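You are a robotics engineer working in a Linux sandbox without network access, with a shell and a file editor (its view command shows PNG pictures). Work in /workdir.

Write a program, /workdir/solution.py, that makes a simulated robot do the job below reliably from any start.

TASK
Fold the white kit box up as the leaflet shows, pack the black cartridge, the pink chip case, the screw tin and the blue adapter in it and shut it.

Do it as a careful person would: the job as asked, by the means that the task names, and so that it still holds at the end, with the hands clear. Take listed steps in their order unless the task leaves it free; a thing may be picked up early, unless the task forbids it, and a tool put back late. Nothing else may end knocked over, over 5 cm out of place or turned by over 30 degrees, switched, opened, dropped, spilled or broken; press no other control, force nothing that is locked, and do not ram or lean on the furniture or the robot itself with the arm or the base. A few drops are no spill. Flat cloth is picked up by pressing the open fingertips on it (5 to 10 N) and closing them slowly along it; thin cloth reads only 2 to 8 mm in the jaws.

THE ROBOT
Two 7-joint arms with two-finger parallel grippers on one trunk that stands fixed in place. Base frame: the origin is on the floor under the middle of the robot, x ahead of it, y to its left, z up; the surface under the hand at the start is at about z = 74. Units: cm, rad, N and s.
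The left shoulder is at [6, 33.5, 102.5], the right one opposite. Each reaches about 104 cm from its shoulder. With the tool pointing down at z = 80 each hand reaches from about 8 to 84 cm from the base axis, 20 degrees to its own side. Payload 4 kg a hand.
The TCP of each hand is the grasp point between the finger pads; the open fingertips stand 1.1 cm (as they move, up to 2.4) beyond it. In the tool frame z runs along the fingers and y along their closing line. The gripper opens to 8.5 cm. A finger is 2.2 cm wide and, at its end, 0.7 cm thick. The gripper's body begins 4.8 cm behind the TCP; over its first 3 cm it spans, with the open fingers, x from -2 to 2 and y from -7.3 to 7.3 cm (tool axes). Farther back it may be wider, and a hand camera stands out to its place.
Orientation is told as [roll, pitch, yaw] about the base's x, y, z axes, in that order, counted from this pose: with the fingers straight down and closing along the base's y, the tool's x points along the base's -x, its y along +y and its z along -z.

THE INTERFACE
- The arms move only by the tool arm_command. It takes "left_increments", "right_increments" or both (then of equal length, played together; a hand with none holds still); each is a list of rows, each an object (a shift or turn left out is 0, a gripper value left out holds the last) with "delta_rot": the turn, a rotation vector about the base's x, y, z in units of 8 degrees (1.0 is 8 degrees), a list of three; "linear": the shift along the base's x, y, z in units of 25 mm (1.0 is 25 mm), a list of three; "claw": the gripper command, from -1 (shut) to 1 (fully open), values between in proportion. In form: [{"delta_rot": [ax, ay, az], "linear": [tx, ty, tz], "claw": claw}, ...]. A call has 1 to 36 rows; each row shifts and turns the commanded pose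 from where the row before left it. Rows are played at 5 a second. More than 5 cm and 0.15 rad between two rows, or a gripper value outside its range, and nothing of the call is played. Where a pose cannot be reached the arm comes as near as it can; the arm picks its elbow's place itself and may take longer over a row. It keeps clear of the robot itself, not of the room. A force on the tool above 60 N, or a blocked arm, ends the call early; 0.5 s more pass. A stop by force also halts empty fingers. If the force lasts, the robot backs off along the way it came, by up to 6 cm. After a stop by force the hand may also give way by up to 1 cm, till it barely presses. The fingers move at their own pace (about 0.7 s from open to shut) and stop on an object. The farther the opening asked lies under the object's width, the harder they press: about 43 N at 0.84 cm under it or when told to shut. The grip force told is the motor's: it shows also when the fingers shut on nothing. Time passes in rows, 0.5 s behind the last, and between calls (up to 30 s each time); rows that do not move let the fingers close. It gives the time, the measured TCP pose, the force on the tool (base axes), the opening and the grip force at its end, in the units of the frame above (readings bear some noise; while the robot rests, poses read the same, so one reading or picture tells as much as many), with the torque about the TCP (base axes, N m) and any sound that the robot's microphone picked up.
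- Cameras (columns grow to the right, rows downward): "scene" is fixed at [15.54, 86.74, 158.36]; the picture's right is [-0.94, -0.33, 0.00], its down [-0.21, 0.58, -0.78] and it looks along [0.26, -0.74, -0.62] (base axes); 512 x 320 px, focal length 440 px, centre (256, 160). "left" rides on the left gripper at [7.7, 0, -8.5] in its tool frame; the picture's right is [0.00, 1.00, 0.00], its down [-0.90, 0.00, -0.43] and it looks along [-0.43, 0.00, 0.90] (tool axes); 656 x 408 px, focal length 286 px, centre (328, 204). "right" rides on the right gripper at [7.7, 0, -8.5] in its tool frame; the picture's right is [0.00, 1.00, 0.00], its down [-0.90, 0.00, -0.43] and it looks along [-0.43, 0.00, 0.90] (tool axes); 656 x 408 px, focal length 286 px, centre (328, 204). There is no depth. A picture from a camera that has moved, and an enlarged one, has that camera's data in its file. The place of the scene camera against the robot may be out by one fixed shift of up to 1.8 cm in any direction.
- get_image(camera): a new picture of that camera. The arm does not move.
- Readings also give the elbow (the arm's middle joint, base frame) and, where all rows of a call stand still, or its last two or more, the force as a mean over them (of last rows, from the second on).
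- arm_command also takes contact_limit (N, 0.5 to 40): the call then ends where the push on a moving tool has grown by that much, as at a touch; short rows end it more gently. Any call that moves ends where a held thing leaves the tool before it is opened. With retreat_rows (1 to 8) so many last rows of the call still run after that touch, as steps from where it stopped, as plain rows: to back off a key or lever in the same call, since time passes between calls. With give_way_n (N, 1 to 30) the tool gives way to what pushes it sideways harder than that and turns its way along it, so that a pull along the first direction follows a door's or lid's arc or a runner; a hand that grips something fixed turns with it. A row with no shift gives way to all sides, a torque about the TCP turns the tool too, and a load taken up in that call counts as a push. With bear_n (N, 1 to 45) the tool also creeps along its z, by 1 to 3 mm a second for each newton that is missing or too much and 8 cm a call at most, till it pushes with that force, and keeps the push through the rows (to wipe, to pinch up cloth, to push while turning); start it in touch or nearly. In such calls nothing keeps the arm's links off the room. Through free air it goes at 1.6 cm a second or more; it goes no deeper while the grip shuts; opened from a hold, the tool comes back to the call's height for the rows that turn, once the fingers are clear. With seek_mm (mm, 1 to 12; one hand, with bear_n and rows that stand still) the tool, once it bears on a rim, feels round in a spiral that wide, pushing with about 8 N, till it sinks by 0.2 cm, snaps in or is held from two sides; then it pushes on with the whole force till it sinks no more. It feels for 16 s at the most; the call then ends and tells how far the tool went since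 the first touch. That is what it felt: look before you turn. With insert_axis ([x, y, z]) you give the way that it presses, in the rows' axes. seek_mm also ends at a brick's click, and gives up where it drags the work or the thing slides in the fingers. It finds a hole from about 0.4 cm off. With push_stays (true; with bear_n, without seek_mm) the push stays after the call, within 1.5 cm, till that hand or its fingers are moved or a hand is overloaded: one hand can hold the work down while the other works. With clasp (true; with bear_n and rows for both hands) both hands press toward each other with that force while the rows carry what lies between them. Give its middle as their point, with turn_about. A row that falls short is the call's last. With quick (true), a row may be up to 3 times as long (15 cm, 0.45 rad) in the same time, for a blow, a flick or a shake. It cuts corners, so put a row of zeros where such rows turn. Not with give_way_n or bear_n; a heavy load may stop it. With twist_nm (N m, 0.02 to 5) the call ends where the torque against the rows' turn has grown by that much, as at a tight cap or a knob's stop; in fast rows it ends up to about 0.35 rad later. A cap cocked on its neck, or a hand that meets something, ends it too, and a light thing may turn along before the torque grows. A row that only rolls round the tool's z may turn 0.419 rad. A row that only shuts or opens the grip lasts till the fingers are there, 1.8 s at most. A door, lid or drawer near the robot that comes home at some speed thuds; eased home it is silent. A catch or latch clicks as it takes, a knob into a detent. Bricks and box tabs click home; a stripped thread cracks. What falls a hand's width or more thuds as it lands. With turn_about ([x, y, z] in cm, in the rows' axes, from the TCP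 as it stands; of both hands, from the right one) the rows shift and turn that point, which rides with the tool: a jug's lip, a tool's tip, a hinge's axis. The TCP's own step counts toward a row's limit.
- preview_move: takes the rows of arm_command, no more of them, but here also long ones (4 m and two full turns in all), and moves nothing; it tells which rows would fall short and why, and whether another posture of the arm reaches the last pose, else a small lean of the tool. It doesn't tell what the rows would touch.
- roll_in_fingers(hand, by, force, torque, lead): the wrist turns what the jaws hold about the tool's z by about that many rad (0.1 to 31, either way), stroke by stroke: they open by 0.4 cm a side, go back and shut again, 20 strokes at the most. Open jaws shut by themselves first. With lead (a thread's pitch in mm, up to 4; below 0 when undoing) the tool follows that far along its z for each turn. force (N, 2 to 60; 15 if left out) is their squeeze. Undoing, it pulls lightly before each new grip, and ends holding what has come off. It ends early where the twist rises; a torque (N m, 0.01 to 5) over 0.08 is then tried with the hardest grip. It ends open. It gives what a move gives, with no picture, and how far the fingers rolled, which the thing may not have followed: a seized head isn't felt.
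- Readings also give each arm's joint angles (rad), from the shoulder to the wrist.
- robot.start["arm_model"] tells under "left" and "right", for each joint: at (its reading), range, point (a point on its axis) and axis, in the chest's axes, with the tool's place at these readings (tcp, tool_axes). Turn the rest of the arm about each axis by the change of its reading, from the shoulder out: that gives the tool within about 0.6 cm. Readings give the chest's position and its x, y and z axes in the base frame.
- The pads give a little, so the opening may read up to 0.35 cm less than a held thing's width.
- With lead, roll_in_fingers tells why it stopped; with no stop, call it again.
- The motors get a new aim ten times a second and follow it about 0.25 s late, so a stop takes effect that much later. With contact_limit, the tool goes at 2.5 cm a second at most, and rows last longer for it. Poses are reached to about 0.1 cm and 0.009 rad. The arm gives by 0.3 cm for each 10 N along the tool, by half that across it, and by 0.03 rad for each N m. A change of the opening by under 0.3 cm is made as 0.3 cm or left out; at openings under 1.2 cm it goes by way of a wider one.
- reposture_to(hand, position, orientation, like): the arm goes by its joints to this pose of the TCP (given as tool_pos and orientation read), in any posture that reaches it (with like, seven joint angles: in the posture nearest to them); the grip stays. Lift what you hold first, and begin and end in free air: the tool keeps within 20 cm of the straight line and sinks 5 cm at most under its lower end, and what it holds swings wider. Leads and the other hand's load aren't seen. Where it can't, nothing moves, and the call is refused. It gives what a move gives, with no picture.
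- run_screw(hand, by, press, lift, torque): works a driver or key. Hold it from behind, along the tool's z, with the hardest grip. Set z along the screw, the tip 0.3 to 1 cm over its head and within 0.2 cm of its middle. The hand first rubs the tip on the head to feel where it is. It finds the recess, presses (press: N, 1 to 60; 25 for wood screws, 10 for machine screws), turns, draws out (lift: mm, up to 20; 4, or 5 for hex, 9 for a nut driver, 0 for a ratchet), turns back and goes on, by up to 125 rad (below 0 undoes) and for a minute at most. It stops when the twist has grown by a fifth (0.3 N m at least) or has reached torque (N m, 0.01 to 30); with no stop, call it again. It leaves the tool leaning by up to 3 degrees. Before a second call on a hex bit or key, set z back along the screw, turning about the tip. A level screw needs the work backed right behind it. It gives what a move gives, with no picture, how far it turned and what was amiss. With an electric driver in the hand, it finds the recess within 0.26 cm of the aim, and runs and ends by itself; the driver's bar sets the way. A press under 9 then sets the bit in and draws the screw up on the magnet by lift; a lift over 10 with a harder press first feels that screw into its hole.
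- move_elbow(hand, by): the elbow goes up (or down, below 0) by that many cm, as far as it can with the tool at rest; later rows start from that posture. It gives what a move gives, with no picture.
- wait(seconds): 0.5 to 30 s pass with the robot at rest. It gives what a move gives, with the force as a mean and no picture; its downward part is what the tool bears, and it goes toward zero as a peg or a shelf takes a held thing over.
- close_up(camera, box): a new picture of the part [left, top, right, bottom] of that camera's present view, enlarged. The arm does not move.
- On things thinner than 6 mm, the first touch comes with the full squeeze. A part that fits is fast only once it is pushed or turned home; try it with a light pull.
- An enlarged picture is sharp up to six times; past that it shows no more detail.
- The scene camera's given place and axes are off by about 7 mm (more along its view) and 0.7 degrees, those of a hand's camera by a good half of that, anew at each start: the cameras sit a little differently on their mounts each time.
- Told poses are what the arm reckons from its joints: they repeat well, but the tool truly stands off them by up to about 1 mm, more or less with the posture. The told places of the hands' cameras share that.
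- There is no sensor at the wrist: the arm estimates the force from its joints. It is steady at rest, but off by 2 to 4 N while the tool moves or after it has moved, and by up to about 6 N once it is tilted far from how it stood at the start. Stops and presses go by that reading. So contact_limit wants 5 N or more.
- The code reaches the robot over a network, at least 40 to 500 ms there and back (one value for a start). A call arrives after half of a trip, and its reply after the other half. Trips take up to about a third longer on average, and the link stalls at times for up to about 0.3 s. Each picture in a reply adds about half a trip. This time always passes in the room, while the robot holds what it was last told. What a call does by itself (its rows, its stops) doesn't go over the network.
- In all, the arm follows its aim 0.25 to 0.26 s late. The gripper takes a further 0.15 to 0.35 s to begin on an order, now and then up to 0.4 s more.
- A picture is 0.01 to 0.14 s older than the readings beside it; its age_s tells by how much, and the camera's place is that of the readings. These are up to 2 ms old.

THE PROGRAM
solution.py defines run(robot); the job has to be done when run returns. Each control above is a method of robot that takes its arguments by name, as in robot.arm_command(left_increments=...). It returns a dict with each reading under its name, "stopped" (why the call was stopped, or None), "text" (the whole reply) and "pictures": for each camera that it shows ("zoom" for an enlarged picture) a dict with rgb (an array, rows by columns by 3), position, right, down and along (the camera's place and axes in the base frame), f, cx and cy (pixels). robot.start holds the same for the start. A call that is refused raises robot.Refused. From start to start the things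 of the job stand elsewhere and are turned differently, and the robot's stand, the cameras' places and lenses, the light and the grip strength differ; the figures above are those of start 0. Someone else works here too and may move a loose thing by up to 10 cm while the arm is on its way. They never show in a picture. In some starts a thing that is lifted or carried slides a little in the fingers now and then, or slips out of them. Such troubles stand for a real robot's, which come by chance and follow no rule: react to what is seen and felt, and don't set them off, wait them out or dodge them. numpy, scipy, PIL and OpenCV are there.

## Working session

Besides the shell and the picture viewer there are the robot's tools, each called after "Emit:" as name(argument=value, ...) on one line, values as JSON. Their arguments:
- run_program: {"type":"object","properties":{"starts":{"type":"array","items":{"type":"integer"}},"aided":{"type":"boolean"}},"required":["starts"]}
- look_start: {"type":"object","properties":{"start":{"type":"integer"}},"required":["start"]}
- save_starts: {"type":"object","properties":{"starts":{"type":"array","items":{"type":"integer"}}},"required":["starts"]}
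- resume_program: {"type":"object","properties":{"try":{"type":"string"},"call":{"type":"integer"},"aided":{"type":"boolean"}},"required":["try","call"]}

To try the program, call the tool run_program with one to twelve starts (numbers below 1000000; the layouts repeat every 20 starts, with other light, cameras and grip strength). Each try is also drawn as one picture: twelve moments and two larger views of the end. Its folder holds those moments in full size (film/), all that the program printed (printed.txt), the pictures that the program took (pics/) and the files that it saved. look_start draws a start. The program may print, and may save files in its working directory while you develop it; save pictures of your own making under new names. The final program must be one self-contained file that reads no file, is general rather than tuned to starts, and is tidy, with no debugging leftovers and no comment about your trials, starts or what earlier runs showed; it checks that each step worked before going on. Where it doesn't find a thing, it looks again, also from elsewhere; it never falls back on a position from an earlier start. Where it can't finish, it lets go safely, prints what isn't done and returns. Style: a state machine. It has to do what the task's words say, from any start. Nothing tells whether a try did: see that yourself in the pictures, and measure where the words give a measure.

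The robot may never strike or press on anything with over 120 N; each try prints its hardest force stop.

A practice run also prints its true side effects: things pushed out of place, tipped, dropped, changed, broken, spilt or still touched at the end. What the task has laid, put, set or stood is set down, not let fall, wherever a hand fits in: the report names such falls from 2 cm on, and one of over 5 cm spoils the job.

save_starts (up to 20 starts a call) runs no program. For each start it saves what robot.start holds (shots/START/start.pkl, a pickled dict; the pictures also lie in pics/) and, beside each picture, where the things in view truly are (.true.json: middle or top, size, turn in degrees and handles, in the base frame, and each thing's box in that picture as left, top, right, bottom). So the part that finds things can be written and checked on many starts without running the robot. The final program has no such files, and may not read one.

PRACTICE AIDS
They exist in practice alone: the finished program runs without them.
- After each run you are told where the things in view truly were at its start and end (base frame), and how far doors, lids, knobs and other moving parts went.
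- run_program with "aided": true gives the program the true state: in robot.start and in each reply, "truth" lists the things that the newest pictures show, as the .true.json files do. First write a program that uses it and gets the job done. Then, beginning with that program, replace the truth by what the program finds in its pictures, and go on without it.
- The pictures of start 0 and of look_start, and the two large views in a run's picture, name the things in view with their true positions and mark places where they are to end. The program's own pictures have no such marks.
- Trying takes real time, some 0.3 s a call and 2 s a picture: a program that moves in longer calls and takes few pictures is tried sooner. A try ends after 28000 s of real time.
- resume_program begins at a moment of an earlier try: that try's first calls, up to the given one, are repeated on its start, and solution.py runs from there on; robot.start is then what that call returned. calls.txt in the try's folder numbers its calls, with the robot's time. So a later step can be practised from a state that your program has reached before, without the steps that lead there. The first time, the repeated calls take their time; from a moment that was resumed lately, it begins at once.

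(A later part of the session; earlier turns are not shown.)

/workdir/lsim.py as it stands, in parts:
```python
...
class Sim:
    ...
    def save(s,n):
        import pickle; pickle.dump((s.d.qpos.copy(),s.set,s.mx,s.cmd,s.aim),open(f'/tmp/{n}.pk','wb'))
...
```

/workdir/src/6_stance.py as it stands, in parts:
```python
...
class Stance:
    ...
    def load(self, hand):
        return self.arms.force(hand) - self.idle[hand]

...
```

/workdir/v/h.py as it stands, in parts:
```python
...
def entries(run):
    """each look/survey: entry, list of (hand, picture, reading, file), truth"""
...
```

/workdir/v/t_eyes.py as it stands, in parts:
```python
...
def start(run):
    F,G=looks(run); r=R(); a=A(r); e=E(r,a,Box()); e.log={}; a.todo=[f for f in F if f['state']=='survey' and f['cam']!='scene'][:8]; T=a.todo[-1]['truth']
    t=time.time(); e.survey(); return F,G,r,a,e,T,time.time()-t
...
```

```bash
cd /workdir; python3 - <<'E'
import pickle,glob,numpy as np
st=pickle.load(open(sorted(glob.glob('shots/*/start.pkl'))[0],'rb'))
for h in ('left','right'):
    m=st['arm_model'][h]
    js=m['joints'] if isinstance(m,dict) and 'joints' in m else m
    print(h,[ (j['range'],np.round(j['axis'],2).tolist()) for j in (js if isinstance(js,list) else [])] or m)
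L=pickle.load(open('runs/089_start113/log.pkl','rb'))
for e in L:
    if e['what'] in('arm_command','reposture_to') and (e['call'] in (3,6,9,14,33,34,36,43,47,51,54,57,58,61,62,63,66,70,76,80,97,102,105,109,111,117,124,133,150,160,163,183,194,230,281,385,397,414)):
        print(e['call'],e['state'][:10],np.round(e['right_joint angles'],2),np.round(e['right_elbow']),np.round(e['right_tool_pos']))
print()
for d in sorted(glob.glob('runs/089_*')+glob.glob('runs/081_*')+glob.glob('runs/079_*')+glob.glob('runs/078_*')):
    L=pickle.load(open(d+'/log.pkl','rb')); o=d[5:]
    for h in ('left','right'):
        J=np.array([e[h+'_joint angles'] for e in L if h+'_joint angles' in e])
        o+=f' {h[0]} j1 {J[:,0].min():.2f}..{J[:,0].max():.2f} j3 {J[:,2].min():.2f}..{J[:,2].max():.2f}'
    why=[e['text'].split('(row')[1].split(':')[1].split('(')[0].split(';')[0].strip() for e in L if 'out of reach' in e.get('text','') and '(row' in e['text']]
    print(o,{w:why.count(w) for w in set(why)})
E
```

```text
left {'at': [-0.03403, 0.56095, -0.69324, 1.33012, 0.35448, 1.37497, 2.48989], 'range': [[-3.05433, 3.05433], [-2.19911, 2.19911], [-3.05433, 3.05433], [0.03491, 2.53073], [-3.05433, 3.05433], [-2.04204, 2.04204], [-3.05433, 3.05433]], 'point': [[6.0, 33.0, -12.84], [5.98, 33.54, 0.0], [17.15, 34.56, 17.81], [28.0, 34.43, 35.84], [43.93, 21.54, 31.99], [52.19, 15.23, 29.91], [52.17, 15.24, 13.17]], 'axis': [[0.0, 0.0, -1.0], [-0.0341, 0.9994, 0.0], [0.5317, 0.0181, 0.8467], [0.5146, 0.7872, -0.34], [0.7801, -0.5944, -0.1955], [0.6061, 0.7954, 0.0004], [-0.0005, 0.0009, -1.0]], 'slides': [False, False, False, False, False, False, False], 'tcp': [52.16, 15.25, -1.04], 'tool_axes': [[-1.0, -0.0005, 0.0005], [-0.0005, 1.0, 0.0009], [-0.0005, 0.0009, -1.0]]}
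right {'at': [-0.45221, 0.562, -1.1205, 1.47725, 0.50772, 1.41703, 2.4569], 'range': [[-3.05433, 3.05433], [-2.19911, 2.19911], [-3.05433, 3.05433], [0.03491, 2.53073], [-3.05433, 3.05433], [-2.04204, 2.04204], [-3.05433, 3.05433]], 'point': [[6.0, -33.0, -12.84], [5.77, -33.48, 0.0], [15.57, -38.96, 17.8], [25.34, -43.39, 35.91], [41.0, -29.92, 33.05], [49.1, -23.29, 31.44], [49.12, -23.28, 14.7]], 'axis': [[0.0, 0.0, 1.0], [0.437, 0.8995, 0.0], [-0.4793, 0.2329, -0.8462], [-0.4951, 0.7244, 0.4798], [-0.7663, -0.6243, 0.1519], [-0.6318, 0.7752, -0.0009], [-0.0016, -0.0001, 1.0]], 'slides': [False, False, False, False, False, False, False], 'tcp': [49.14, -23.27, 0.49], 'tool_axes': [[-1.0, 0.0009, -0.0016], [0.0009, 1.0, 0.0001], [0.0016, 0.0001, -1.0]]}
14 fold a sid [ 3.06 -0.86  2.07  1.57  0.8   1.2  -2.89] [ 38. -34. 130.] [49. -7. 88.]
34 fold a sid [ 2.66 -0.74  1.99  1.86  0.78  1.08 -2.72] [ 32. -45. 134.] [ 47. -21.  88.]
43 fold a sid [ 2.83 -0.93  2.23  1.93  1.03  0.86 -2.92] [ 38. -42. 128.] [ 47. -20.  76.]
47 fold a sid [ 2.9  -0.91  2.17  1.85  0.95  0.94 -2.92] [ 38. -39. 129.] [ 48. -16.  80.]
51 fold a sid [ 2.65 -0.72  1.96  1.84  0.75  1.11 -2.7 ] [ 31. -45. 135.] [ 47. -21.  90.]
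54 fold ears [ 2.74 -0.76  2.01  1.81  0.78  1.09 -2.76] [ 33. -43. 133.] [ 47. -19.  88.]
57 fold ears [ 2.77 -0.79  2.05  1.83  0.81  1.05 -2.79] [ 34. -42. 133.] [ 47. -18.  86.]
58 fold ears [ 2.8  -0.84  2.12  1.87  0.89  0.96 -2.85] [ 36. -42. 131.] [ 47. -18.  82.]
62 fold ears [ 2.92 -0.69  2.39  2.26  0.93  0.42 -3.01] [ 32. -37. 135.] [ 37. -16.  78.]
63 fold ears [ 3.07 -0.71  2.43  2.21  0.88  0.42 -3.06] [ 33. -33. 135.] [ 37. -12.  78.]
66 survey [ 2.25 -1.02  1.03  1.99  0.85  1.76  0.91] [ 29. -60. 125.] [ 36. -30. 100.]
70 survey [ 2.7  -1.05  1.6   1.07  1.04  1.85  2.46] [ 39. -48. 124.] [ 60. -28. 100.]
80 move a par [ 2.38 -0.58  2.09  1.5   0.52  1.36 -0.33] [ 24. -48. 138.] [ 52. -37. 100.]
97 slide the  [ 2.99 -0.7   2.26  1.7   0.61  1.04 -1.15] [ 33. -36. 135.] [ 48. -13.  88.]
102 slide the  [ 3.06 -1.34  1.64  1.7   1.35  1.47 -2.13] [ 47. -35. 113.] [46. -4. 79.]
105 survey [ 2.51 -1.    1.1   1.93  0.86  1.74  1.43] [ 35. -53. 126.] [ 36. -22. 100.]
109 survey [ 3.06 -1.1   1.57  0.91  1.12  1.9   2.23] [ 43. -35. 122.] [ 60. -11. 100.]
111 survey [ 2.48 -0.84  1.23  1.93  0.78  1.57  1.73] [ 31. -51. 131.] [ 36. -20. 100.]
117 survey [ 2.78 -0.43  2.32  1.6   0.32  1.25 -2.1 ] [ 23. -38. 141.] [ 48. -22. 100.]
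124 fold ears [ 2.89 -1.31  1.33  1.83  1.26  1.72  2.55] [ 46. -42. 114.] [ 44. -11.  88.]
133 fold ears [ 3.06 -1.17  1.58  2.    1.3   1.31  2.27] [ 44. -35. 120.] [36. -2. 84.]
150 slide the  [ 2.48 -0.57  2.08  1.52  0.51  1.35 -0.45] [ 24. -46. 138.] [ 52. -32. 100.]
160 fold ears [ 3.06 -1.07  1.63  1.75  1.08  1.43  2.3 ] [ 42. -35. 123.] [41. -3. 89.]
163 fold ears [ 3.06 -1.04  1.7   1.76  1.06  1.36  2.33] [ 42. -34. 124.] [41. -4. 88.]
183 slide the  [ 2.54 -0.66  1.91  1.52  0.64  1.4  -0.68] [ 28. -46. 136.] [ 52. -26. 100.]
194 fold ears [ 2.82 -0.6   2.4   1.78  0.49  0.96 -2.26] [ 29. -39. 137.] [ 49. -23.  88.]
230 roll the f [ 2.44 -0.94  1.86  1.66  0.94  1.28 -0.9 ] [ 32. -54. 128.] [ 54. -32.  89.]
281 slide the  [-0.78  0.75 -0.98  1.62  0.67  1.14 -0.42] [ 26. -53. 134.] [ 52. -42.  90.]
385 fold a win [ 0.26  0.73 -0.76  1.2   0.48  1.39  0.53] [ 33. -27. 134.] [50. -1. 98.]
397 fold a win [ 0.38  0.77 -0.86  1.63  1.05  1.08 -1.75] [ 33. -23. 133.] [47.  3. 89.]
414 slide the  [-0.47  0.52 -0.8   1.48  0.38  1.31 -0.37] [ 24. -43. 139.] [ 52. -32. 100.]

078_start60 l j1 -0.98..1.18 j3 -1.04..0.89 r j1 -1.17..1.67 j3 -1.50..0.96 {}
078_start61 l j1 -1.14..0.90 j3 -1.71..0.47 r j1 -0.66..1.37 j3 -1.44..0.98 {}
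078_start62 l j1 -0.92..1.92 j3 -1.46..1.37 r j1 -0.57..1.22 j3 -1.28..0.63 {}
078_start63 l j1 -0.58..1.18 j3 -1.18..0.56 r j1 -0.95..0.82 j3 -1.44..0.43 {}
078_start65 l j1 -0.71..1.80 j3 -1.35..0.83 r j1 -1.08..1.37 j3 -2.55..0.70 {'joint 6, 7 at its end': 1}
078_start66 l j1 -1.45..0.97 j3 -2.07..0.56 r j1 -1.16..1.22 j3 -1.90..0.47 {}
078_start67 l j1 -0.86..0.95 j3 -1.42..0.65 r j1 -0.63..1.29 j3 -1.31..0.83 {}
078_start68 l j1 -0.14..1.59 j3 -0.57..1.28 r j1 -1.05..0.75 j3 -1.57..0.46 {}
078_start69 l j1 -0.66..1.24 j3 -0.88..1.08 r j1 -1.02..1.41 j3 -1.92..1.29 {'joint 6 at its end': 3}
078_start70 l j1 -1.12..1.01 j3 -1.74..0.37 r j1 -1.03..1.62 j3 -1.89..0.64 {}
079_start60 l j1 -0.84..1.03 j3 -1.52..0.35 r j1 -0.67..1.30 j3 -1.50..0.75 {}
079_start61 l j1 -0.85..0.76 j3 -1.37..0.34 r j1 -1.11..0.97 j3 -1.75..0.37 {}
079_start65 l j1 -0.61..1.11 j3 -1.36..0.37 r j1 -0.65..1.70 j3 -1.27..1.19 {}
079_start66 l j1 -1.03..0.97 j3 -1.84..0.57 r j1 -0.48..1.21 j3 -1.04..0.68 {}
079_start68 l j1 -0.73..0.94 j3 -1.36..0.74 r j1 -0.87..0.92 j3 -1.57..0.33 {}
079_start69 l j1 -0.71..1.23 j3 -0.91..0.63 r j1 -1.18..1.41 j3 -1.64..1.30 {'the arm would meet the other arm': 1}
079_start70 l j1 -0.65..0.90 j3 -1.19..0.37 r j1 -0.98..0.77 j3 -1.78..0.07 {}
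081_start64 l j1 -1.06..0.95 j3 -1.58..0.40 r j1 -0.64..0.99 j3 -1.22..0.44 {}
081_start71 l j1 -0.63..1.02 j3 -1.51..0.41 r j1 -0.47..1.35 j3 -1.02..0.71 {}
081_start72 l j1 -0.87..1.24 j3 -1.69..0.65 r j1 -0.21..1.29 j3 -1.15..1.14 {}
081_start73 l j1 -1.02..0.89 j3 -1.40..0.32 r j1 -1.19..0.83 j3 -1.51..0.18 {}
081_start74 l j1 -0.27..1.03 j3 -1.38..0.79 r j1 -1.01..0.75 j3 -1.51..0.45 {}
081_start75 l j1 -0.81..0.95 j3 -1.50..0.45 r j1 -1.40..0.86 j3 -1.57..0.34 {}
081_start76 l j1 -1.06..0.74 j3 -1.81..0.02 r j1 -0.90..0.84 j3 -1.71..0.31 {}
081_start77 l j1 -1.05..0.97 j3 -1.98..0.34 r j1 -0.78..0.88 j3 -1.56..0.67 {}
081_start78 l j1 -0.40..1.02 j3 -1.56..0.77 r j1 -1.18..0.91 j3 -1.41..0.96 {'the arm would meet the other arm': 1}
081_start79 l j1 -0.25..1.80 j3 -0.69..0.77 r j1 -1.14..1.17 j3 -1.74..0.93 {}
089_start110 l j1 -1.17..0.95 j3 -1.45..0.48 r j1 -0.81..0.92 j3 -1.80..0.75 {}
089_start111 l j1 -0.58..0.99 j3 -1.33..0.41 r j1 -0.35..1.34 j3 -0.92..0.74 {}
089_start113 l j1 -1.16..1.46 j3 -1.69..1.45 r j1 -1.12..3.07 j3 -2.06..2.48 {'joint 1 at its end': 7, 'the arm would meet the other arm': 1, 'joint 1, 7 at its end': 1}
089_start115 l j1 -0.67..0.96 j3 -1.52..0.35 r j1 -1.24..0.74 j3 -1.57..0.18 {}
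089_start117 l j1 -0.83..1.03 j3 -1.43..0.50 r j1 -0.78..0.85 j3 -1.45..0.21 {}
089_start118 l j1 -0.50..0.88 j3 -1.29..0.46 r j1 -1.61..1.01 j3 -1.61..1.21 {}
089_start72 l j1 -1.34..0.83 j3 -1.71..0.64 r j1 -1.17..1.32 j3 -1.48..1.00 {}
089_start74 l j1 -0.26..1.03 j3 -1.42..0.78 r j1 -1.03..0.76 j3 -1.41..0.55 {}
```

```bash
cd /workdir; python3 - <<'E'
import pickle,glob,numpy as np
L=pickle.load(open('runs/089_start113/log.pkl','rb'))
for e in L[:22]:
    if e['what'] in('arm_command','start'): print(e['call'],np.round(e['right_joint angles'],2),np.round(e['right_tool_pos']),np.round(e['left_joint angles'],2))
odd=0
for f in sorted(glob.glob('shots/*/start.pkl')):
    s=pickle.load(open(f,'rb'))
    for h in ('left','right'):
        j=np.array(s[h+'_joint angles'])
        if j[1]<0.2 or abs(j[0])>1.2 or abs(j[2])>1.8 or j[5]<0.3 or abs(j[4])>1.5: print(f,h,np.round(j,2),np.round(s[h+'_tool_pos']))
print(len(glob.glob('shots/*/start.pkl')))
n=0
for f in sorted(glob.glob('runs/*/log.pkl')):
    try: L=pickle.load(open(f,'rb'))
    except Exception: continue
    n+=1
    for h in ('left','right'):
        E=[e for e in L if h+'_joint angles' in e]
        J=np.array([e[h+'_joint angles'] for e in E])
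        if len(J) and (J[:,1].min()<0 or J[:,5].min()<-0.1):
            k=np.argmax((J[:,1]<0)|(J[:,5]<-0.1)); print(f,h,'first at',E[k]['call'],E[k]['state'],np.round(J[k],2))
print(n)
E
sed -n 481,640p src/4_eyes.py
```

```text
0 [ 2.13 -0.65  1.43  1.64  0.65  1.6   2.42] [ 44. -32. 107.] [ 0.33  0.4  -0.38  1.27  0.14  1.5   2.45]
1 [ 2.36 -0.52  1.48  1.93  0.54  1.31  2.09] [ 36. -20. 100.] [ 0.05  0.11 -0.39  1.89  0.05  1.14  2.68]
4 [ 2.99 -0.96  1.91  0.94  0.83  1.76  2.41] [ 60. -16. 100.] [ 0.17  0.75 -0.3   0.91  0.18  1.58  2.74]
7 [ 2.79 -0.42  2.33  1.61  0.32  1.25 -2.09] [ 48. -22. 100.] [ 0.78  0.39  0.76  1.61 -0.27  1.25 -1.55]
8 [ 2.79 -0.42  2.33  1.61  0.32  1.25 -2.09] [ 48. -22. 100.] [ 0.78  0.39  0.76  1.61 -0.27  1.25 -1.55]
11 [ 2.69 -0.64  1.95  1.53  0.73  1.25 -0.82] [ 56. -20. 100.] [ 0.55  0.41  0.4   1.51 -0.14  1.08 -0.14]
14 [ 3.06 -0.86  2.07  1.57  0.8   1.2  -2.89] [49. -7. 88.] [ 0.88  0.71  0.67  1.51 -0.48  1.09 -1.51]
17 [ 2.72 -0.98  2.04  1.94  0.96  0.56 -2.88] [49. -8. 82.] [ 0.85  0.81  0.61  1.58 -0.55  0.94 -1.46]
18 [ 2.77 -1.02  2.15  1.96  1.04  0.46 -2.92] [49. -8. 77.] [ 0.83  0.87  0.57  1.6  -0.59  0.85 -1.43]
19 [ 2.79 -1.01  2.2   1.96  1.03  0.41 -2.9 ] [49. -8. 77.] [ 0.82  0.89  0.56  1.6  -0.6   0.83 -1.42]
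shots/1039/start.pkl right [ 2.08 -0.69  1.35  1.68  0.68  1.63  2.39] [ 43. -34. 107.]
80
runs/037_start2/log.pkl left first at 35 fold a side [ 0.19  0.74 -0.48  2.21 -0.34 -0.11 -2.07]
runs/038_start6/log.pkl left first at 369 shut the lid [-0.71  0.94 -1.    2.37 -1.26 -0.17 -0.55]
runs/038_start7/log.pkl right first at 206 raise the lid [-0.69  0.7  -0.84  2.4  -0.7  -0.12 -1.49]
runs/039_start6/log.pkl left first at 13 raise the lid [-0.78  1.03 -0.93  2.42 -0.83 -0.21 -0.83]
runs/052_start22/log.pkl left first at 45 fold a side [ 0.18  0.75 -0.5   2.2  -0.42 -0.1  -1.98]
runs/053_start35/log.pkl right first at 377 shut the lid [-0.64  0.78 -0.86  2.37 -0.91 -0.13 -1.15]
runs/053_start38/log.pkl right first at 240 raise the lid [-0.7   0.73 -1.2   2.17 -2.23 -0.81 -0.06]
runs/053_start39/log.pkl right first at 345 survey [-0.93 -0.03 -0.83  2.05 -0.02  1.11  2.2 ]
runs/063_start46/log.pkl left first at 196 raise the lid [-0.67  0.94 -0.77  2.43  0.06 -0.15 -1.74]
runs/068_start66/log.pkl left first at 195 raise the lid [-0.68  0.95 -0.77  2.42  0.08 -0.14 -1.76]
runs/071_start62/log.pkl left first at 39 fold a side [ 0.12  0.78 -0.58  2.21 -0.78 -0.15 -1.61]
runs/073_start64/log.pkl left first at 72 fold a wing [ 0.16  0.76 -0.61  2.24 -0.91 -0.2  -1.61]
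runs/078_start60/log.pkl left first at 249 fold a wing [ 0.24  0.4  -0.67  2.26 -1.85 -0.75  0.97]
runs/078_start62/log.pkl left first at 39 fold a side [ 0.13  0.77 -0.57  2.21 -0.76 -0.15 -1.63]
runs/078_start65/log.pkl left first at 427 shut the lid [ 1.8   0.65  0.83  2.39  0.69 -0.11  1.57]
runs/078_start65/log.pkl right first at 200 fold a wing [ 0.11  0.74 -0.61  2.29 -0.76 -0.22 -1.74]
runs/078_start68/log.pkl right first at 392 shut the lid [-0.53  0.7  -0.81  2.34 -0.76 -0.15 -1.53]
runs/079_start60/log.pkl right first at 204 fold a wing [ 0.21  0.69 -0.44  2.34 -0.13 -0.2  -2.37]
runs/079_start65/log.pkl right first at 204 fold a wing [ 0.1   0.76 -0.64  2.33 -0.69 -0.27 -1.82]
runs/079_start69/log.pkl right first at 198 fold a wing [ 0.09  0.67 -0.44  2.4   0.02 -0.22 -2.46]
runs/081_start64/log.pkl left first at 218 fold a wing [ 0.2   0.7  -0.46  2.28 -0.22 -0.14 -2.26]
runs/081_start71/log.pkl right first at 203 fold a wing [ 0.3   0.68 -0.42  2.33 -0.01 -0.19 -2.5 ]
runs/081_start79/log.pkl left first at 360 shut the lid [ 1.74  0.67  0.66  2.29  0.22 -0.11  2.12]
runs/081_start79/log.pkl right first at 306 pack a part [-0.12 -0.   -0.06  2.11 -0.    1.04  2.67]
runs/089_start111/log.pkl right first at 205 fold a wing [ 0.3   0.68 -0.41  2.31 -0.02 -0.17 -2.48]
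runs/089_start113/log.pkl right first at 0 None [ 2.13 -0.65  1.43  1.64  0.65  1.6   2.42]
runs/089_start118/log.pkl right first at 407 shut the lid [-0.54  0.74 -0.9   2.39 -0.84 -0.27 -1.51]
runs/089_start74/log.pkl right first at 396 shut the lid [-0.54  0.74 -0.88  2.35 -0.94 -0.22 -1.4 ]
126
class Eyes:
    """Keeps the box and the parts where the hands' cameras show them."""

    # x, y (toward the hand's own side), azimuth and lean of the poses from which the table is surveyed
    SURVEY = ((36, 20, 180, 0), (60, 16, 180, -5), (48, 22, 90, 0), (56, 20, 0, -10))
    ASIDE = (0, 12, -6)     # how much farther to the side these poses are from one survey to the next
    DOUBTFUL, LOST = 0.68, 0.4      # a match of less quality may be a wrong one, and is none

    def __init__(self, robot, arms, box):
        self.robot, self.arms, self.box = robot, arms, box
        self.mounts = {hand: np.zeros(6) for hand in HANDS}
        self.wood = dict.fromkeys(HANDS, WOOD)
        self.parts, self.in_sight, self.table = {}, set(), Table()
        self.surveys = 0

    def views(self, hands=HANDS):
        views = []
        for hand in hands:
            view = View(hand, self.robot.get_image(camera=hand)['pictures'][hand], self.mounts[hand], self.wood[hand])
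            view.clear = view.clear_of(hand_solids(self.arms, hand, True) + hand_solids(self.arms, OTHER[hand], False))
            views.append(view)
        return views

    def survey(self):
        """Look over the whole table; while a part is missing, once more from other places."""
        for _ in self.ASIDE:
            aside, views = self.ASIDE[self.surveys % len(self.ASIDE)], []
            self.surveys += 1
            for x, y, azimuth, lean in self.SURVEY:
                poses = {hand: (x, SIDE[hand] * (y + aside), 24, SIDE[hand] * azimuth, lean, 0) for hand in HANDS}
                self.arms.travel(poses, 24, 0)
                views += self.views()
            self.take_stock(views)
            if len(self.parts) == len(PARTS):
                break

    def take_stock(self, views):
        if self.box.pose is None:
            self.find_blank(views)
        else:
            self.find_box(views)
        self.in_sight = set()
        for name in PARTS:
            self.follow_part(views, name, everywhere=True)
        self.table.note(views, self.box, self.parts)

    def learn_wood(self, views):
        """The table's colour as each camera shows it: the warmest of the colours that cover much of the pictures."""
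        for hand in HANDS:
            own = [view for view in views if view.hand == hand]
            tints = np.concatenate([view.tint[(view.clear > 0) & (view.light > -0.6)][::20] for view in own])
            tints = tints[length(tints - WOOD) < 0.4]
            warmth = tints[:, 0] - tints[:, 1]
            self.wood[hand] = np.median(tints[warmth >= np.percentile(warmth, 60)], 0)
            for radius in (0.15, 0.12, 0.08):
                self.wood[hand] = np.median(tints[length(tints - self.wood[hand]) < radius], 0)
            for view in own:
                view.balance(self.wood[hand])

    def find_blank(self, views):
        self.learn_wood(views)
        match = BoxMatch(views, Map(views, *WORKPLACE, 0.6, CARD).find_blank()[0], self.box.angle)
        match.search_pose()
        match.calibrate(self.mounts)
        self.adopt(match)

    def find_box(self, views):
        match = BoxMatch(views, self.box.pose, self.box.angle)
        match.search_pose(13, 45, 31, sigma=5)
        match.search_pose()
        match.refine()
        match.search_creases([name for name in CREASES if not (self.box.front_locked() and name in LOCKED)])
        match.refine(CREASES)
        self.adopt(match)

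    def follow_box(self, views, expected, widely=False):
        """Take the best of three guesses: all is as expected, or nearly so, or the creases are nearly as they were."""
        box, creases = self.box, [name for name in CREASES if name in expected]
        guesses = [({**box.angle, **expected}, moved) for moved in (False, True)] + [(box.angle, True)] * bool(expected)
        matches = []
        for angle, moved in guesses:
            match = BoxMatch(views, box.pose, angle)
            if moved and widely:
                match.search_pose(4, 20, 19, sigma=4)
            if moved:
                match.search_pose()
            match.refine(creases)
            match.search_creases(creases * moved)
            match.refine(creases)
            matches.append((match.score() - 3 * moved, match))
        best = max(matches, key=lambda pair: pair[0])[1]
        if expected and not widely and best.quality(3) < self.DOUBTFUL:
            self.follow_box(views, expected, widely=True)
        elif expected or best.tally()[1] > 25:
            self.adopt(best)

    def adopt(self, match):
        if match.quality(3) < self.LOST:
            raise Trouble('the box is not seen where it should be')
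        self.move_box(match.box.pose)
        self.box.angle = {**match.box.angle, **(LOCKED if match.box.front_locked() else {})}

    def move_box(self, pose):
        """What lies in the box moves with it."""
        for name, part in self.parts.items():
            if self.box.holds(part):
                self.parts[name] = np.r_[placed(pose, local(self.box.pose, part)), part[2] + pose[2] - self.box.pose[2]]
        self.box.pose = pose

    def find_part(self, views, name, region, least, floor=0.0):
        """The pose of a part that matches with at `least` this merit in a region (middle, half size), or None."""
        scene = Map(views, *region, 0.2, floor + PARTS[name][0][2], box_solids(self.box))
        others = [self.parts[other][:2] for other in self.in_sight - {name}]
        best = least, None
        for pose, score in scene.find_part(name):
            if score > 0.15 and all(length(pose[:2] - other) > 3 for other in others):
                match = PartMatch(views, self.box, name, pose, floor)
                match.refine()
                best = max(best, (np.sqrt(score) * match.quality(), match.pose), key=lambda pair: pair[0])
        return best[1]

    def follow_part(self, views, name, everywhere=False):
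        """Look for a part at its last place and, if it is not there, round about."""
        last, pose = self.parts.get(name), None
        least = 0.42 if name == ROUND_PART else 0.3     # other round things are easily taken for the tin
        if last is not None:
            match = PartMatch(views, self.box, name, last, CARD * self.box.holds(last))
            near = [view for view in views if view.overlooks(last) and match.visible(view, match.marks()[0]).mean() > 0.7]
            if not near:
                return
            pose = self.find_part(near, name, (last[:2], (4, 4)), 0.75 * least, match.floor)
        if pose is None:
            pose = self.find_part(views, name, WORKPLACE if everywhere else (last[:2], (16, 16)), least)
            if pose is not None and not everywhere and self.table.taken(pose[:2] + 3 * TIN_RIM).mean() > 0.6:
                return
        if pose is not None:
            self.parts[name] = pose
            self.in_sight.add(name)
        elif everywhere and last is not None and not self.box.holds(last):
            del self.parts[name]

    def look(self, expected=None):
        """Bring the box and the parts up to date; `expected` holds the angles of creases that have been worked on."""
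        views = self.views()
        self.follow_box(views, expected or {})
        self.in_sight = set()
        for name in list(self.parts):
            self.follow_part(views, name)

    def hold_picture(self, hand, name):
        """The edges round the middle of a held part's label."""
        view, = self.views([hand])
        label = self.arms.tip(hand) + [0, 0, PARTS[name][0][2] - GRIP_HEIGHT]
        return cv2.getRectSubPix(np.sqrt(view.energy[..., 2]), (101, 201), tuple(view.project(label)))

    def has_slid(self, hand, name, before):
        """Whether the label is no longer where it was between the fingers."""
        likeness = cv2.matchTemplate(self.hold_picture(hand, name), before[76:-76, 26:-26], cv2.TM_CCOEFF_NORMED)
        return likeness[68:-68, 18:-18].max() < max(likeness.max() - 0.15, 0.55)
```

```bash
cd /workdir; sed -n '408,470p' runs/089_start113/log.txt | grep -v "get_image *$" | cut -c1-170 | awk '/== survey/{s=1;print;next} /~survey/{s=0} !s'; python3 - <<'E'
import sys; exec(open('/workdir/v/h.py').read())
from PIL import ImageDraw
E=entries('089_start113'); fs=[]
for e in E:
    if e['what']=='eyes.look' and e['call']>=478: fs+=[(e['call'],s[3]) for s in e['shots'] if s[0]=='left']
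print([c for c,_ in fs])
m=Image.new('RGB',(500*3,311*2))
for i,(c,p) in enumerate(fs[:6]):
    t=Image.open(p).convert('RGB').resize((500,311)); ImageDraw.Draw(t).text((3,3),str(c),fill=(255,255,0)); m.paste(t,(500*(i%3),311*(i//3)))
m.save('/tmp/a.png')
E
```

```text
== pack a part black cartridge #466 t=1196
#467 L[-22.1 26.2 21.81|3 -4 1|w6.83 0N|j7 -114] R[23.3 -22.0 21.95|-0 1 -0|w8.48 0N|j7 70] 
#468 L[-22.1 26.2 6.84|1 -2 0|w6.83 0N] 
   ~look #470 0.3s q0.88 box(52.1 -9.7 -46.6) sight bl,sc,
#471 L[-22.1 26.3 2.45|3 -3 0|w6.8 0N] 
   ~look #473 0.4s q0.88 box(52.1 -9.7 -46.6) sight bl,sc,
#474 L[-22.2 26.2 0.36|2 -3 2|w6.83 0N] 
#475 L[-22.1 26.3 0.51|2 -0 0|w4.59 37N] 
#477 L[-2.6 14.5 1.44|2 -1 1|w4.59 37N]  black(60.9 2.1 1.8 y107)
#478 L[-2.6 14.5 1.47|2 -1 -0|w4.59 37N]  black(61.0 2.1 1.4 y-179 t1)
#479 L[-2.6 14.6 5.45|2 -2 -3|w4.59 36N]  black(61.0 2.1 5.3 y133 t1)
   ~look #481 0.4s q0.81 box(52.1 -9.8 -46.7) sight pi,sc,
   ~slid [-8  0] 0.97 0.97
#483 L[-2.6 3.1 5.46|1 -0 0|w4.59 37N]  B=44 box(46.7 -16.0 0.1 y-39) black(52.6 -5.9 5.3 y133 t1) blue(47.0 -30.4 0.8 y43)
   ~look #485 0.3s q0.26 box(52.1 -9.8 -46.7) sight pi,sc,
!!  the box is not seen where it should be
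== survey black cartridge #485 t=1236
   ~survey #502 33.5s q0.87 box(46.5 -16.3 -38.9) bl=85/85 br=85/85 wl=94/94 wr=95/94 black(52.7 -6.1 138) sight bl,pi,sc,
== move a part aside black cartridge #502 t=1267
#503 L[-1.6 11.8 22.05|2 -1 -1|w8.09 0N|j7 74] R[24.4 -21.3 23.98|-1 -1 -0|j7 2] 
#504 L[-1.6 11.9 7.02|3 -1 3|w8.09 0N] 
   ~look #506 0.5s q0.88 box(46.6 -16.2 -38.9) sight bl,sc,
#507 L[-1.6 11.9 2.71|2 -2 3|w8.09 0N] 
   ~look #509 0.4s q0.86 box(46.6 -16.2 -38.6) sight sc,
!!  the black cartridge is not in sight
== survey black cartridge #509 t=1314
   ~survey #523 25.0s q0.86 box(46.6 -16.2 -38.9) wr=92/94 sight bl,pi,sc,
== move a part aside black cartridge #523 t=1342
#524 L[-1.5 11.7 22.07|1 -3 -2|w8.09 0N|j7 72] R[24.5 -21.2 23.98|-1 0 -1|j7 3] 
#525 L[-1.5 11.7 7.04|2 -1 2|w8.09 0N] 
   ~look #527 0.5s q0.87 box(46.6 -16.2 -38.8) sight bl,sc,
#528 L[-1.5 11.9 2.72|2 -2 2|w8.09 0N] 
   ~look #530 0.4s q0.86 box(46.7 -16.2 -38.6) sight sc,
!!  the black cartridge is not in sight
== survey black cartridge #530 t=1383
   ~survey #544 16.4s q0.87 box(46.6 -16.2 -38.8) bl=82/85 br=82/85 sight bl,pi,sc,
== move a part aside black cartridge #544 t=1410
#545 L[-1.3 11.6 22.04|2 -1 -0|w8.01 0N|j7 72] R[24.1 -21.5 23.98|-1 0 -1|j7 5] 
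#546 L[-1.3 11.7 7.03|3 -2 1|w8.01 0N] 
   ~look #548 0.4s q0.86 box(46.6 -16.1 -38.4) sight sc,
!!  the black cartridge is not in sight
== survey black cartridge #548 t=1439
[479, 483, 504, 507, 525, 528, 546, 564, 567]
```

View /tmp/a.png

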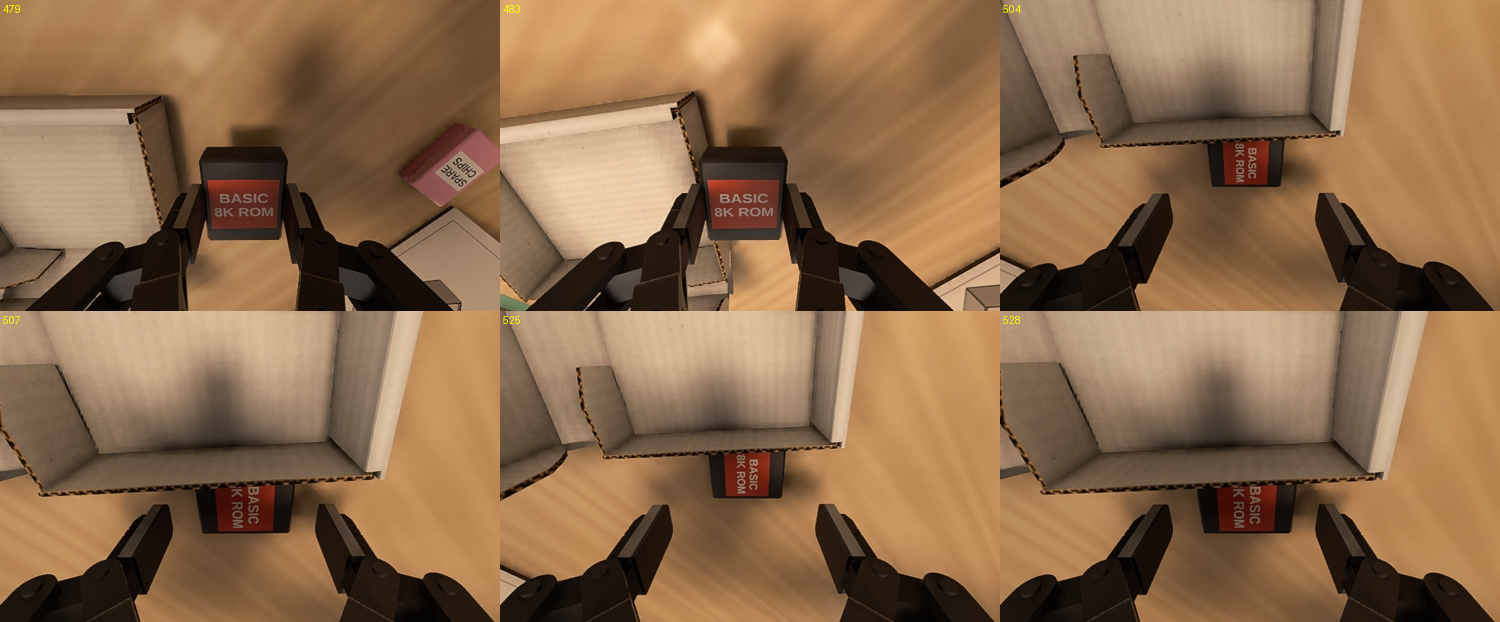

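```bash
cd /workdir
grep -h "~slid" runs/08[169]_*/log.txt runs/079_*/log.txt | awk '{$1="";print}' | sed 's/\] .*/]/' | sort | uniq -c | sort -rn | tr '\n' ';'; echo; for r in 110 72; do grep -B5 "^!!" runs/089_start$r/log.txt | grep -v "get_image *$" | cut -c1-175; done; sed -n 110,135p src/4_eyes.py
```

```text
     12  [0 0];      8  [ 0 -1];      6  [-1 0];      5  [1 0];      4  [1 1];      4  [0 1];      4  [-1 1];      4  [-1 -2];      3  [0 2];      3  [-3 0];      3  [ 1 -2];      2  [4 4];      2  [1 2];      2  [-3 -5];      2  [-1 -1];      2  [ 2 -1];      2  [ 0 -2];      1  [9 2];      1  [3 1];      1  [3 0];      1  [2 3];      1  [2 2];      1  [2 0];      1  [1 4];      1  [1 3];      1  [0 4];      1  [-8 0];      1  [-6 4];      1  [-6 1];      1  [-6 -1];      1  [-4 1];      1  [-3 -3];      1  [-2 4];      1  [-2 2];      1  [-2 -7];      1  [-2 -3];      1  [-2 -1];      1  [-1 5];      1  [-1 3];      1  [-1 -5];      1  [ 3 -6];      1  [ 3 -2];      1  [ 3 -1];      1  [ 2 -2];      1  [ 1 -4];      1  [ 1 -3];      1  [ 1 -1];      1  [ 0 -7];      1  [ 0 -4];      1  [ 0 -3];
#273 L[-8.9 28.4 21.74|-2 -2 1|w6.79 0N|j7 50] R[20.5 -24.8 21.96|-1 1 0|w8.53 0N|j7 52] 
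#274 L[-8.9 28.4 7.09|-1 -1 3|w6.79 0N] 
   ~look #276 0.4s q0.79 box(40.6 -3.8 -36.9) sight bl,sc,bl,
#277 L[-9.2 28.5 2.76|-1 0 5|w6.79 0N]  black(53.6 16.6 0.9 y-79)
   ~look #279 0.6s q0.79 box(40.6 -3.8 -36.9) sight sc,bl,
!!  the black cartridge is not in sight
--
#343 L[-18.6 26.0 21.97|-1 -1 2|w4.59 0N|j7 110] R[15.3 -27.1 21.98|0 0 0|w5.67 0N|j7 148] 
#344 R[15.1 -26.7 6.99|-1 1 -0|w5.67 0N] 
   ~look #346 0.4s q0.86 box(40.7 -3.8 -36.6) sight sc,bl,
#347 R[15.1 -26.9 2.64|-1 0 1|w5.67 0N] 
   ~look #349 0.5s q0.85 box(40.6 -3.8 -36.6) sight bl,
!!  the screw tin is not in sight
   ~look #359 0.7s q0.81 box(41.6 1.3 30.0) pink(46.3 0.2 30) sight bl,pi,sc,bl,
== pack a part screw tin #359 t=796
#360 L[20.1 25.5 21.91|2 1 0|w4.67 0N|j7 106] R[4.9 -37.4 22.01|-1 -0 -2|w6.59 0N|j7 155] 
#361 R[4.9 -37.4 7.05|-0 -1 1|w6.59 0N]  screw(59.6 -27.9 1.0 y110)
   ~look #363 0.6s q0.81 box(41.6 1.3 30.0) screw(59.6 -27.8 0) sight sc,bl,
!!  the screw tin is no longer where it was
--
   ~look #391 0.4s q0.83 box(41.8 1.2 29.6) sight 
   ~slid [-6 -1] 0.78 0.78
#393 L[26.9 26.5 23.84|2 1 -2|j7 -6] 
#394 R[3.6 3.3 5.63|-0 -1 0|w4.35 31N]  B=46 box(37.0 14.9 0.1 y39) black(33.1 15.7 1.2 y-140) pink(41.8 14.4 1.3 y-141) screw(43.8 6.2 4.9 y169)
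   ~look #396 0.3s q0.13 box(41.8 1.2 29.6) sight 
!!  the box is not seen where it should be
--
#460 R[-2.6 -14.6 5.44|-0 -0 -1|w3.39 32N]  blue(40.6 8.5 5.8 y-162)
   ~look #462 0.3s q0.73 box(38.4 23.2 18.0) sight 
   ~slid [4 4] 0.99 0.99
#464 R[-2.9 -3.7 5.39|1 -2 0|w3.39 32N]  box(37.2 29.9 0.1 y10) black(34.2 32.3 1.2 y-169) pink(41.3 27.0 1.3 y-170) screw(40.1 33.8 1.3 y153) blue(37.0 18.8 5.3 y-161 t3)
   ~look #466 0.3s q0.34 box(38.4 23.2 18.0) sight 
!!  the box is not seen where it should be
--
   ~look #495 0.6s q0.80 box(49.4 8.3 53.4) black(45.4 8.1 54) pink(54.3 9.0 52) BAD screw 0.49 0 screw(48.3 12.9 -0) sight bl,pi,sc,
== pack a part blue adapter #495 t=1114
#496 L[0.7 16.5 21.86|3 -0 -0|w5.63 0N|j7 112] R[-28.3 -15.5 21.83|0 -0 1|w3.84 0N|j7 105] 
#497 L[0.8 16.5 6.85|1 0 -1|w5.63 0N] 
   ~look #499 0.6s q0.82 box(49.2 8.3 52.3) sight bl,
!!  the blue adapter is not in sight
def box_solids(box):
    """The corners of those panels that stand up."""
    corners = [placed(box.pose, np.array(PANELS[name][3]) @ turn[:, :2].T + shift)
               for name, (turn, shift) in panel_frames(box.angle).items()]
    return [panel for panel in corners if panel[:, 2].max() > 2]


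def hidden_by_box(box, eye, points):
    """Whether a panel lies between these points and the eye."""
    points, eye = np.c_[local(box.pose, points), points[:, 2]], np.r_[local(box.pose, eye), eye[2]]
    hidden = np.zeros(len(points), bool)
    for name, (turn, shift) in panel_frames(box.angle).items():
        start, ray = (points - shift) @ turn, (eye - points) @ turn
        share = (np.array([[0.1], [-0.1]]) - start[:, 2]) / (ray[:, 2] + 1e-9)
        crossing = start[:, :2] + share[..., None] * ray[:, :2]
        hidden |= np.any((share > 0) & (share < 1) & within(PANELS[name][3], crossing), 0)
    return hidden


def part_marks(name, pose, floor=0.0):
    """Points round a part's top and round its label in the base frame, and their directions."""
    corners = np.array([(1, 1), (-1, 1), (-1, -1), (1, -1)])
    outlines = [TIN_RIM] if name == ROUND_PART else [half * corners for half in TOPS[name][::2]]
    points, directions = (np.concatenate(column) for column in zip(*[edge_marks(outline, 0.45) for outline in outlines]))
    return (placed(pose, np.c_[points, np.full(len(points), floor + PARTS[name][0][2])]),
            placed(np.multiply(pose, [0, 0, 1]), np.c_[directions, np.zeros(len(points))]))
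```

```bash
cd /workdir; ls; wc -l src/*; cat build
```

```text
__pycache__
build
e.py
e_tuck.py
keep
lsim.py
maps.py
mk
mont.py
pics
prim.py
rect.py
runs
shots
solution.py
src
start0
v
xlib.py
    70 src/1_base.py
   258 src/2_arms.py
   141 src/3_box.py
   639 src/4_eyes.py
   276 src/5_plan.py
   356 src/6_stance.py
   349 src/7_job.py
   101 src/dev.py
    32 src/stub.py
  2222 total
#!/bin/bash
# ./build final | stub | dev  [extra file]
cd /workdir
case $1 in
 final) cat src/[1-7]_*.py > solution.py;;
 stub) (cat src/[1-35-7]_*.py; echo "VERBOSE=${V:-0}; STOP=None"; cat src/stub.py src/dev.py $2) > solution.py;;
 dev) (cat src/[1-7]_*.py; echo "VERBOSE=${V:-0}; STOP=None"; cat src/dev.py $2) > solution.py;;
esac
python3 -m py_compile solution.py && python3 -c "import solution"
```

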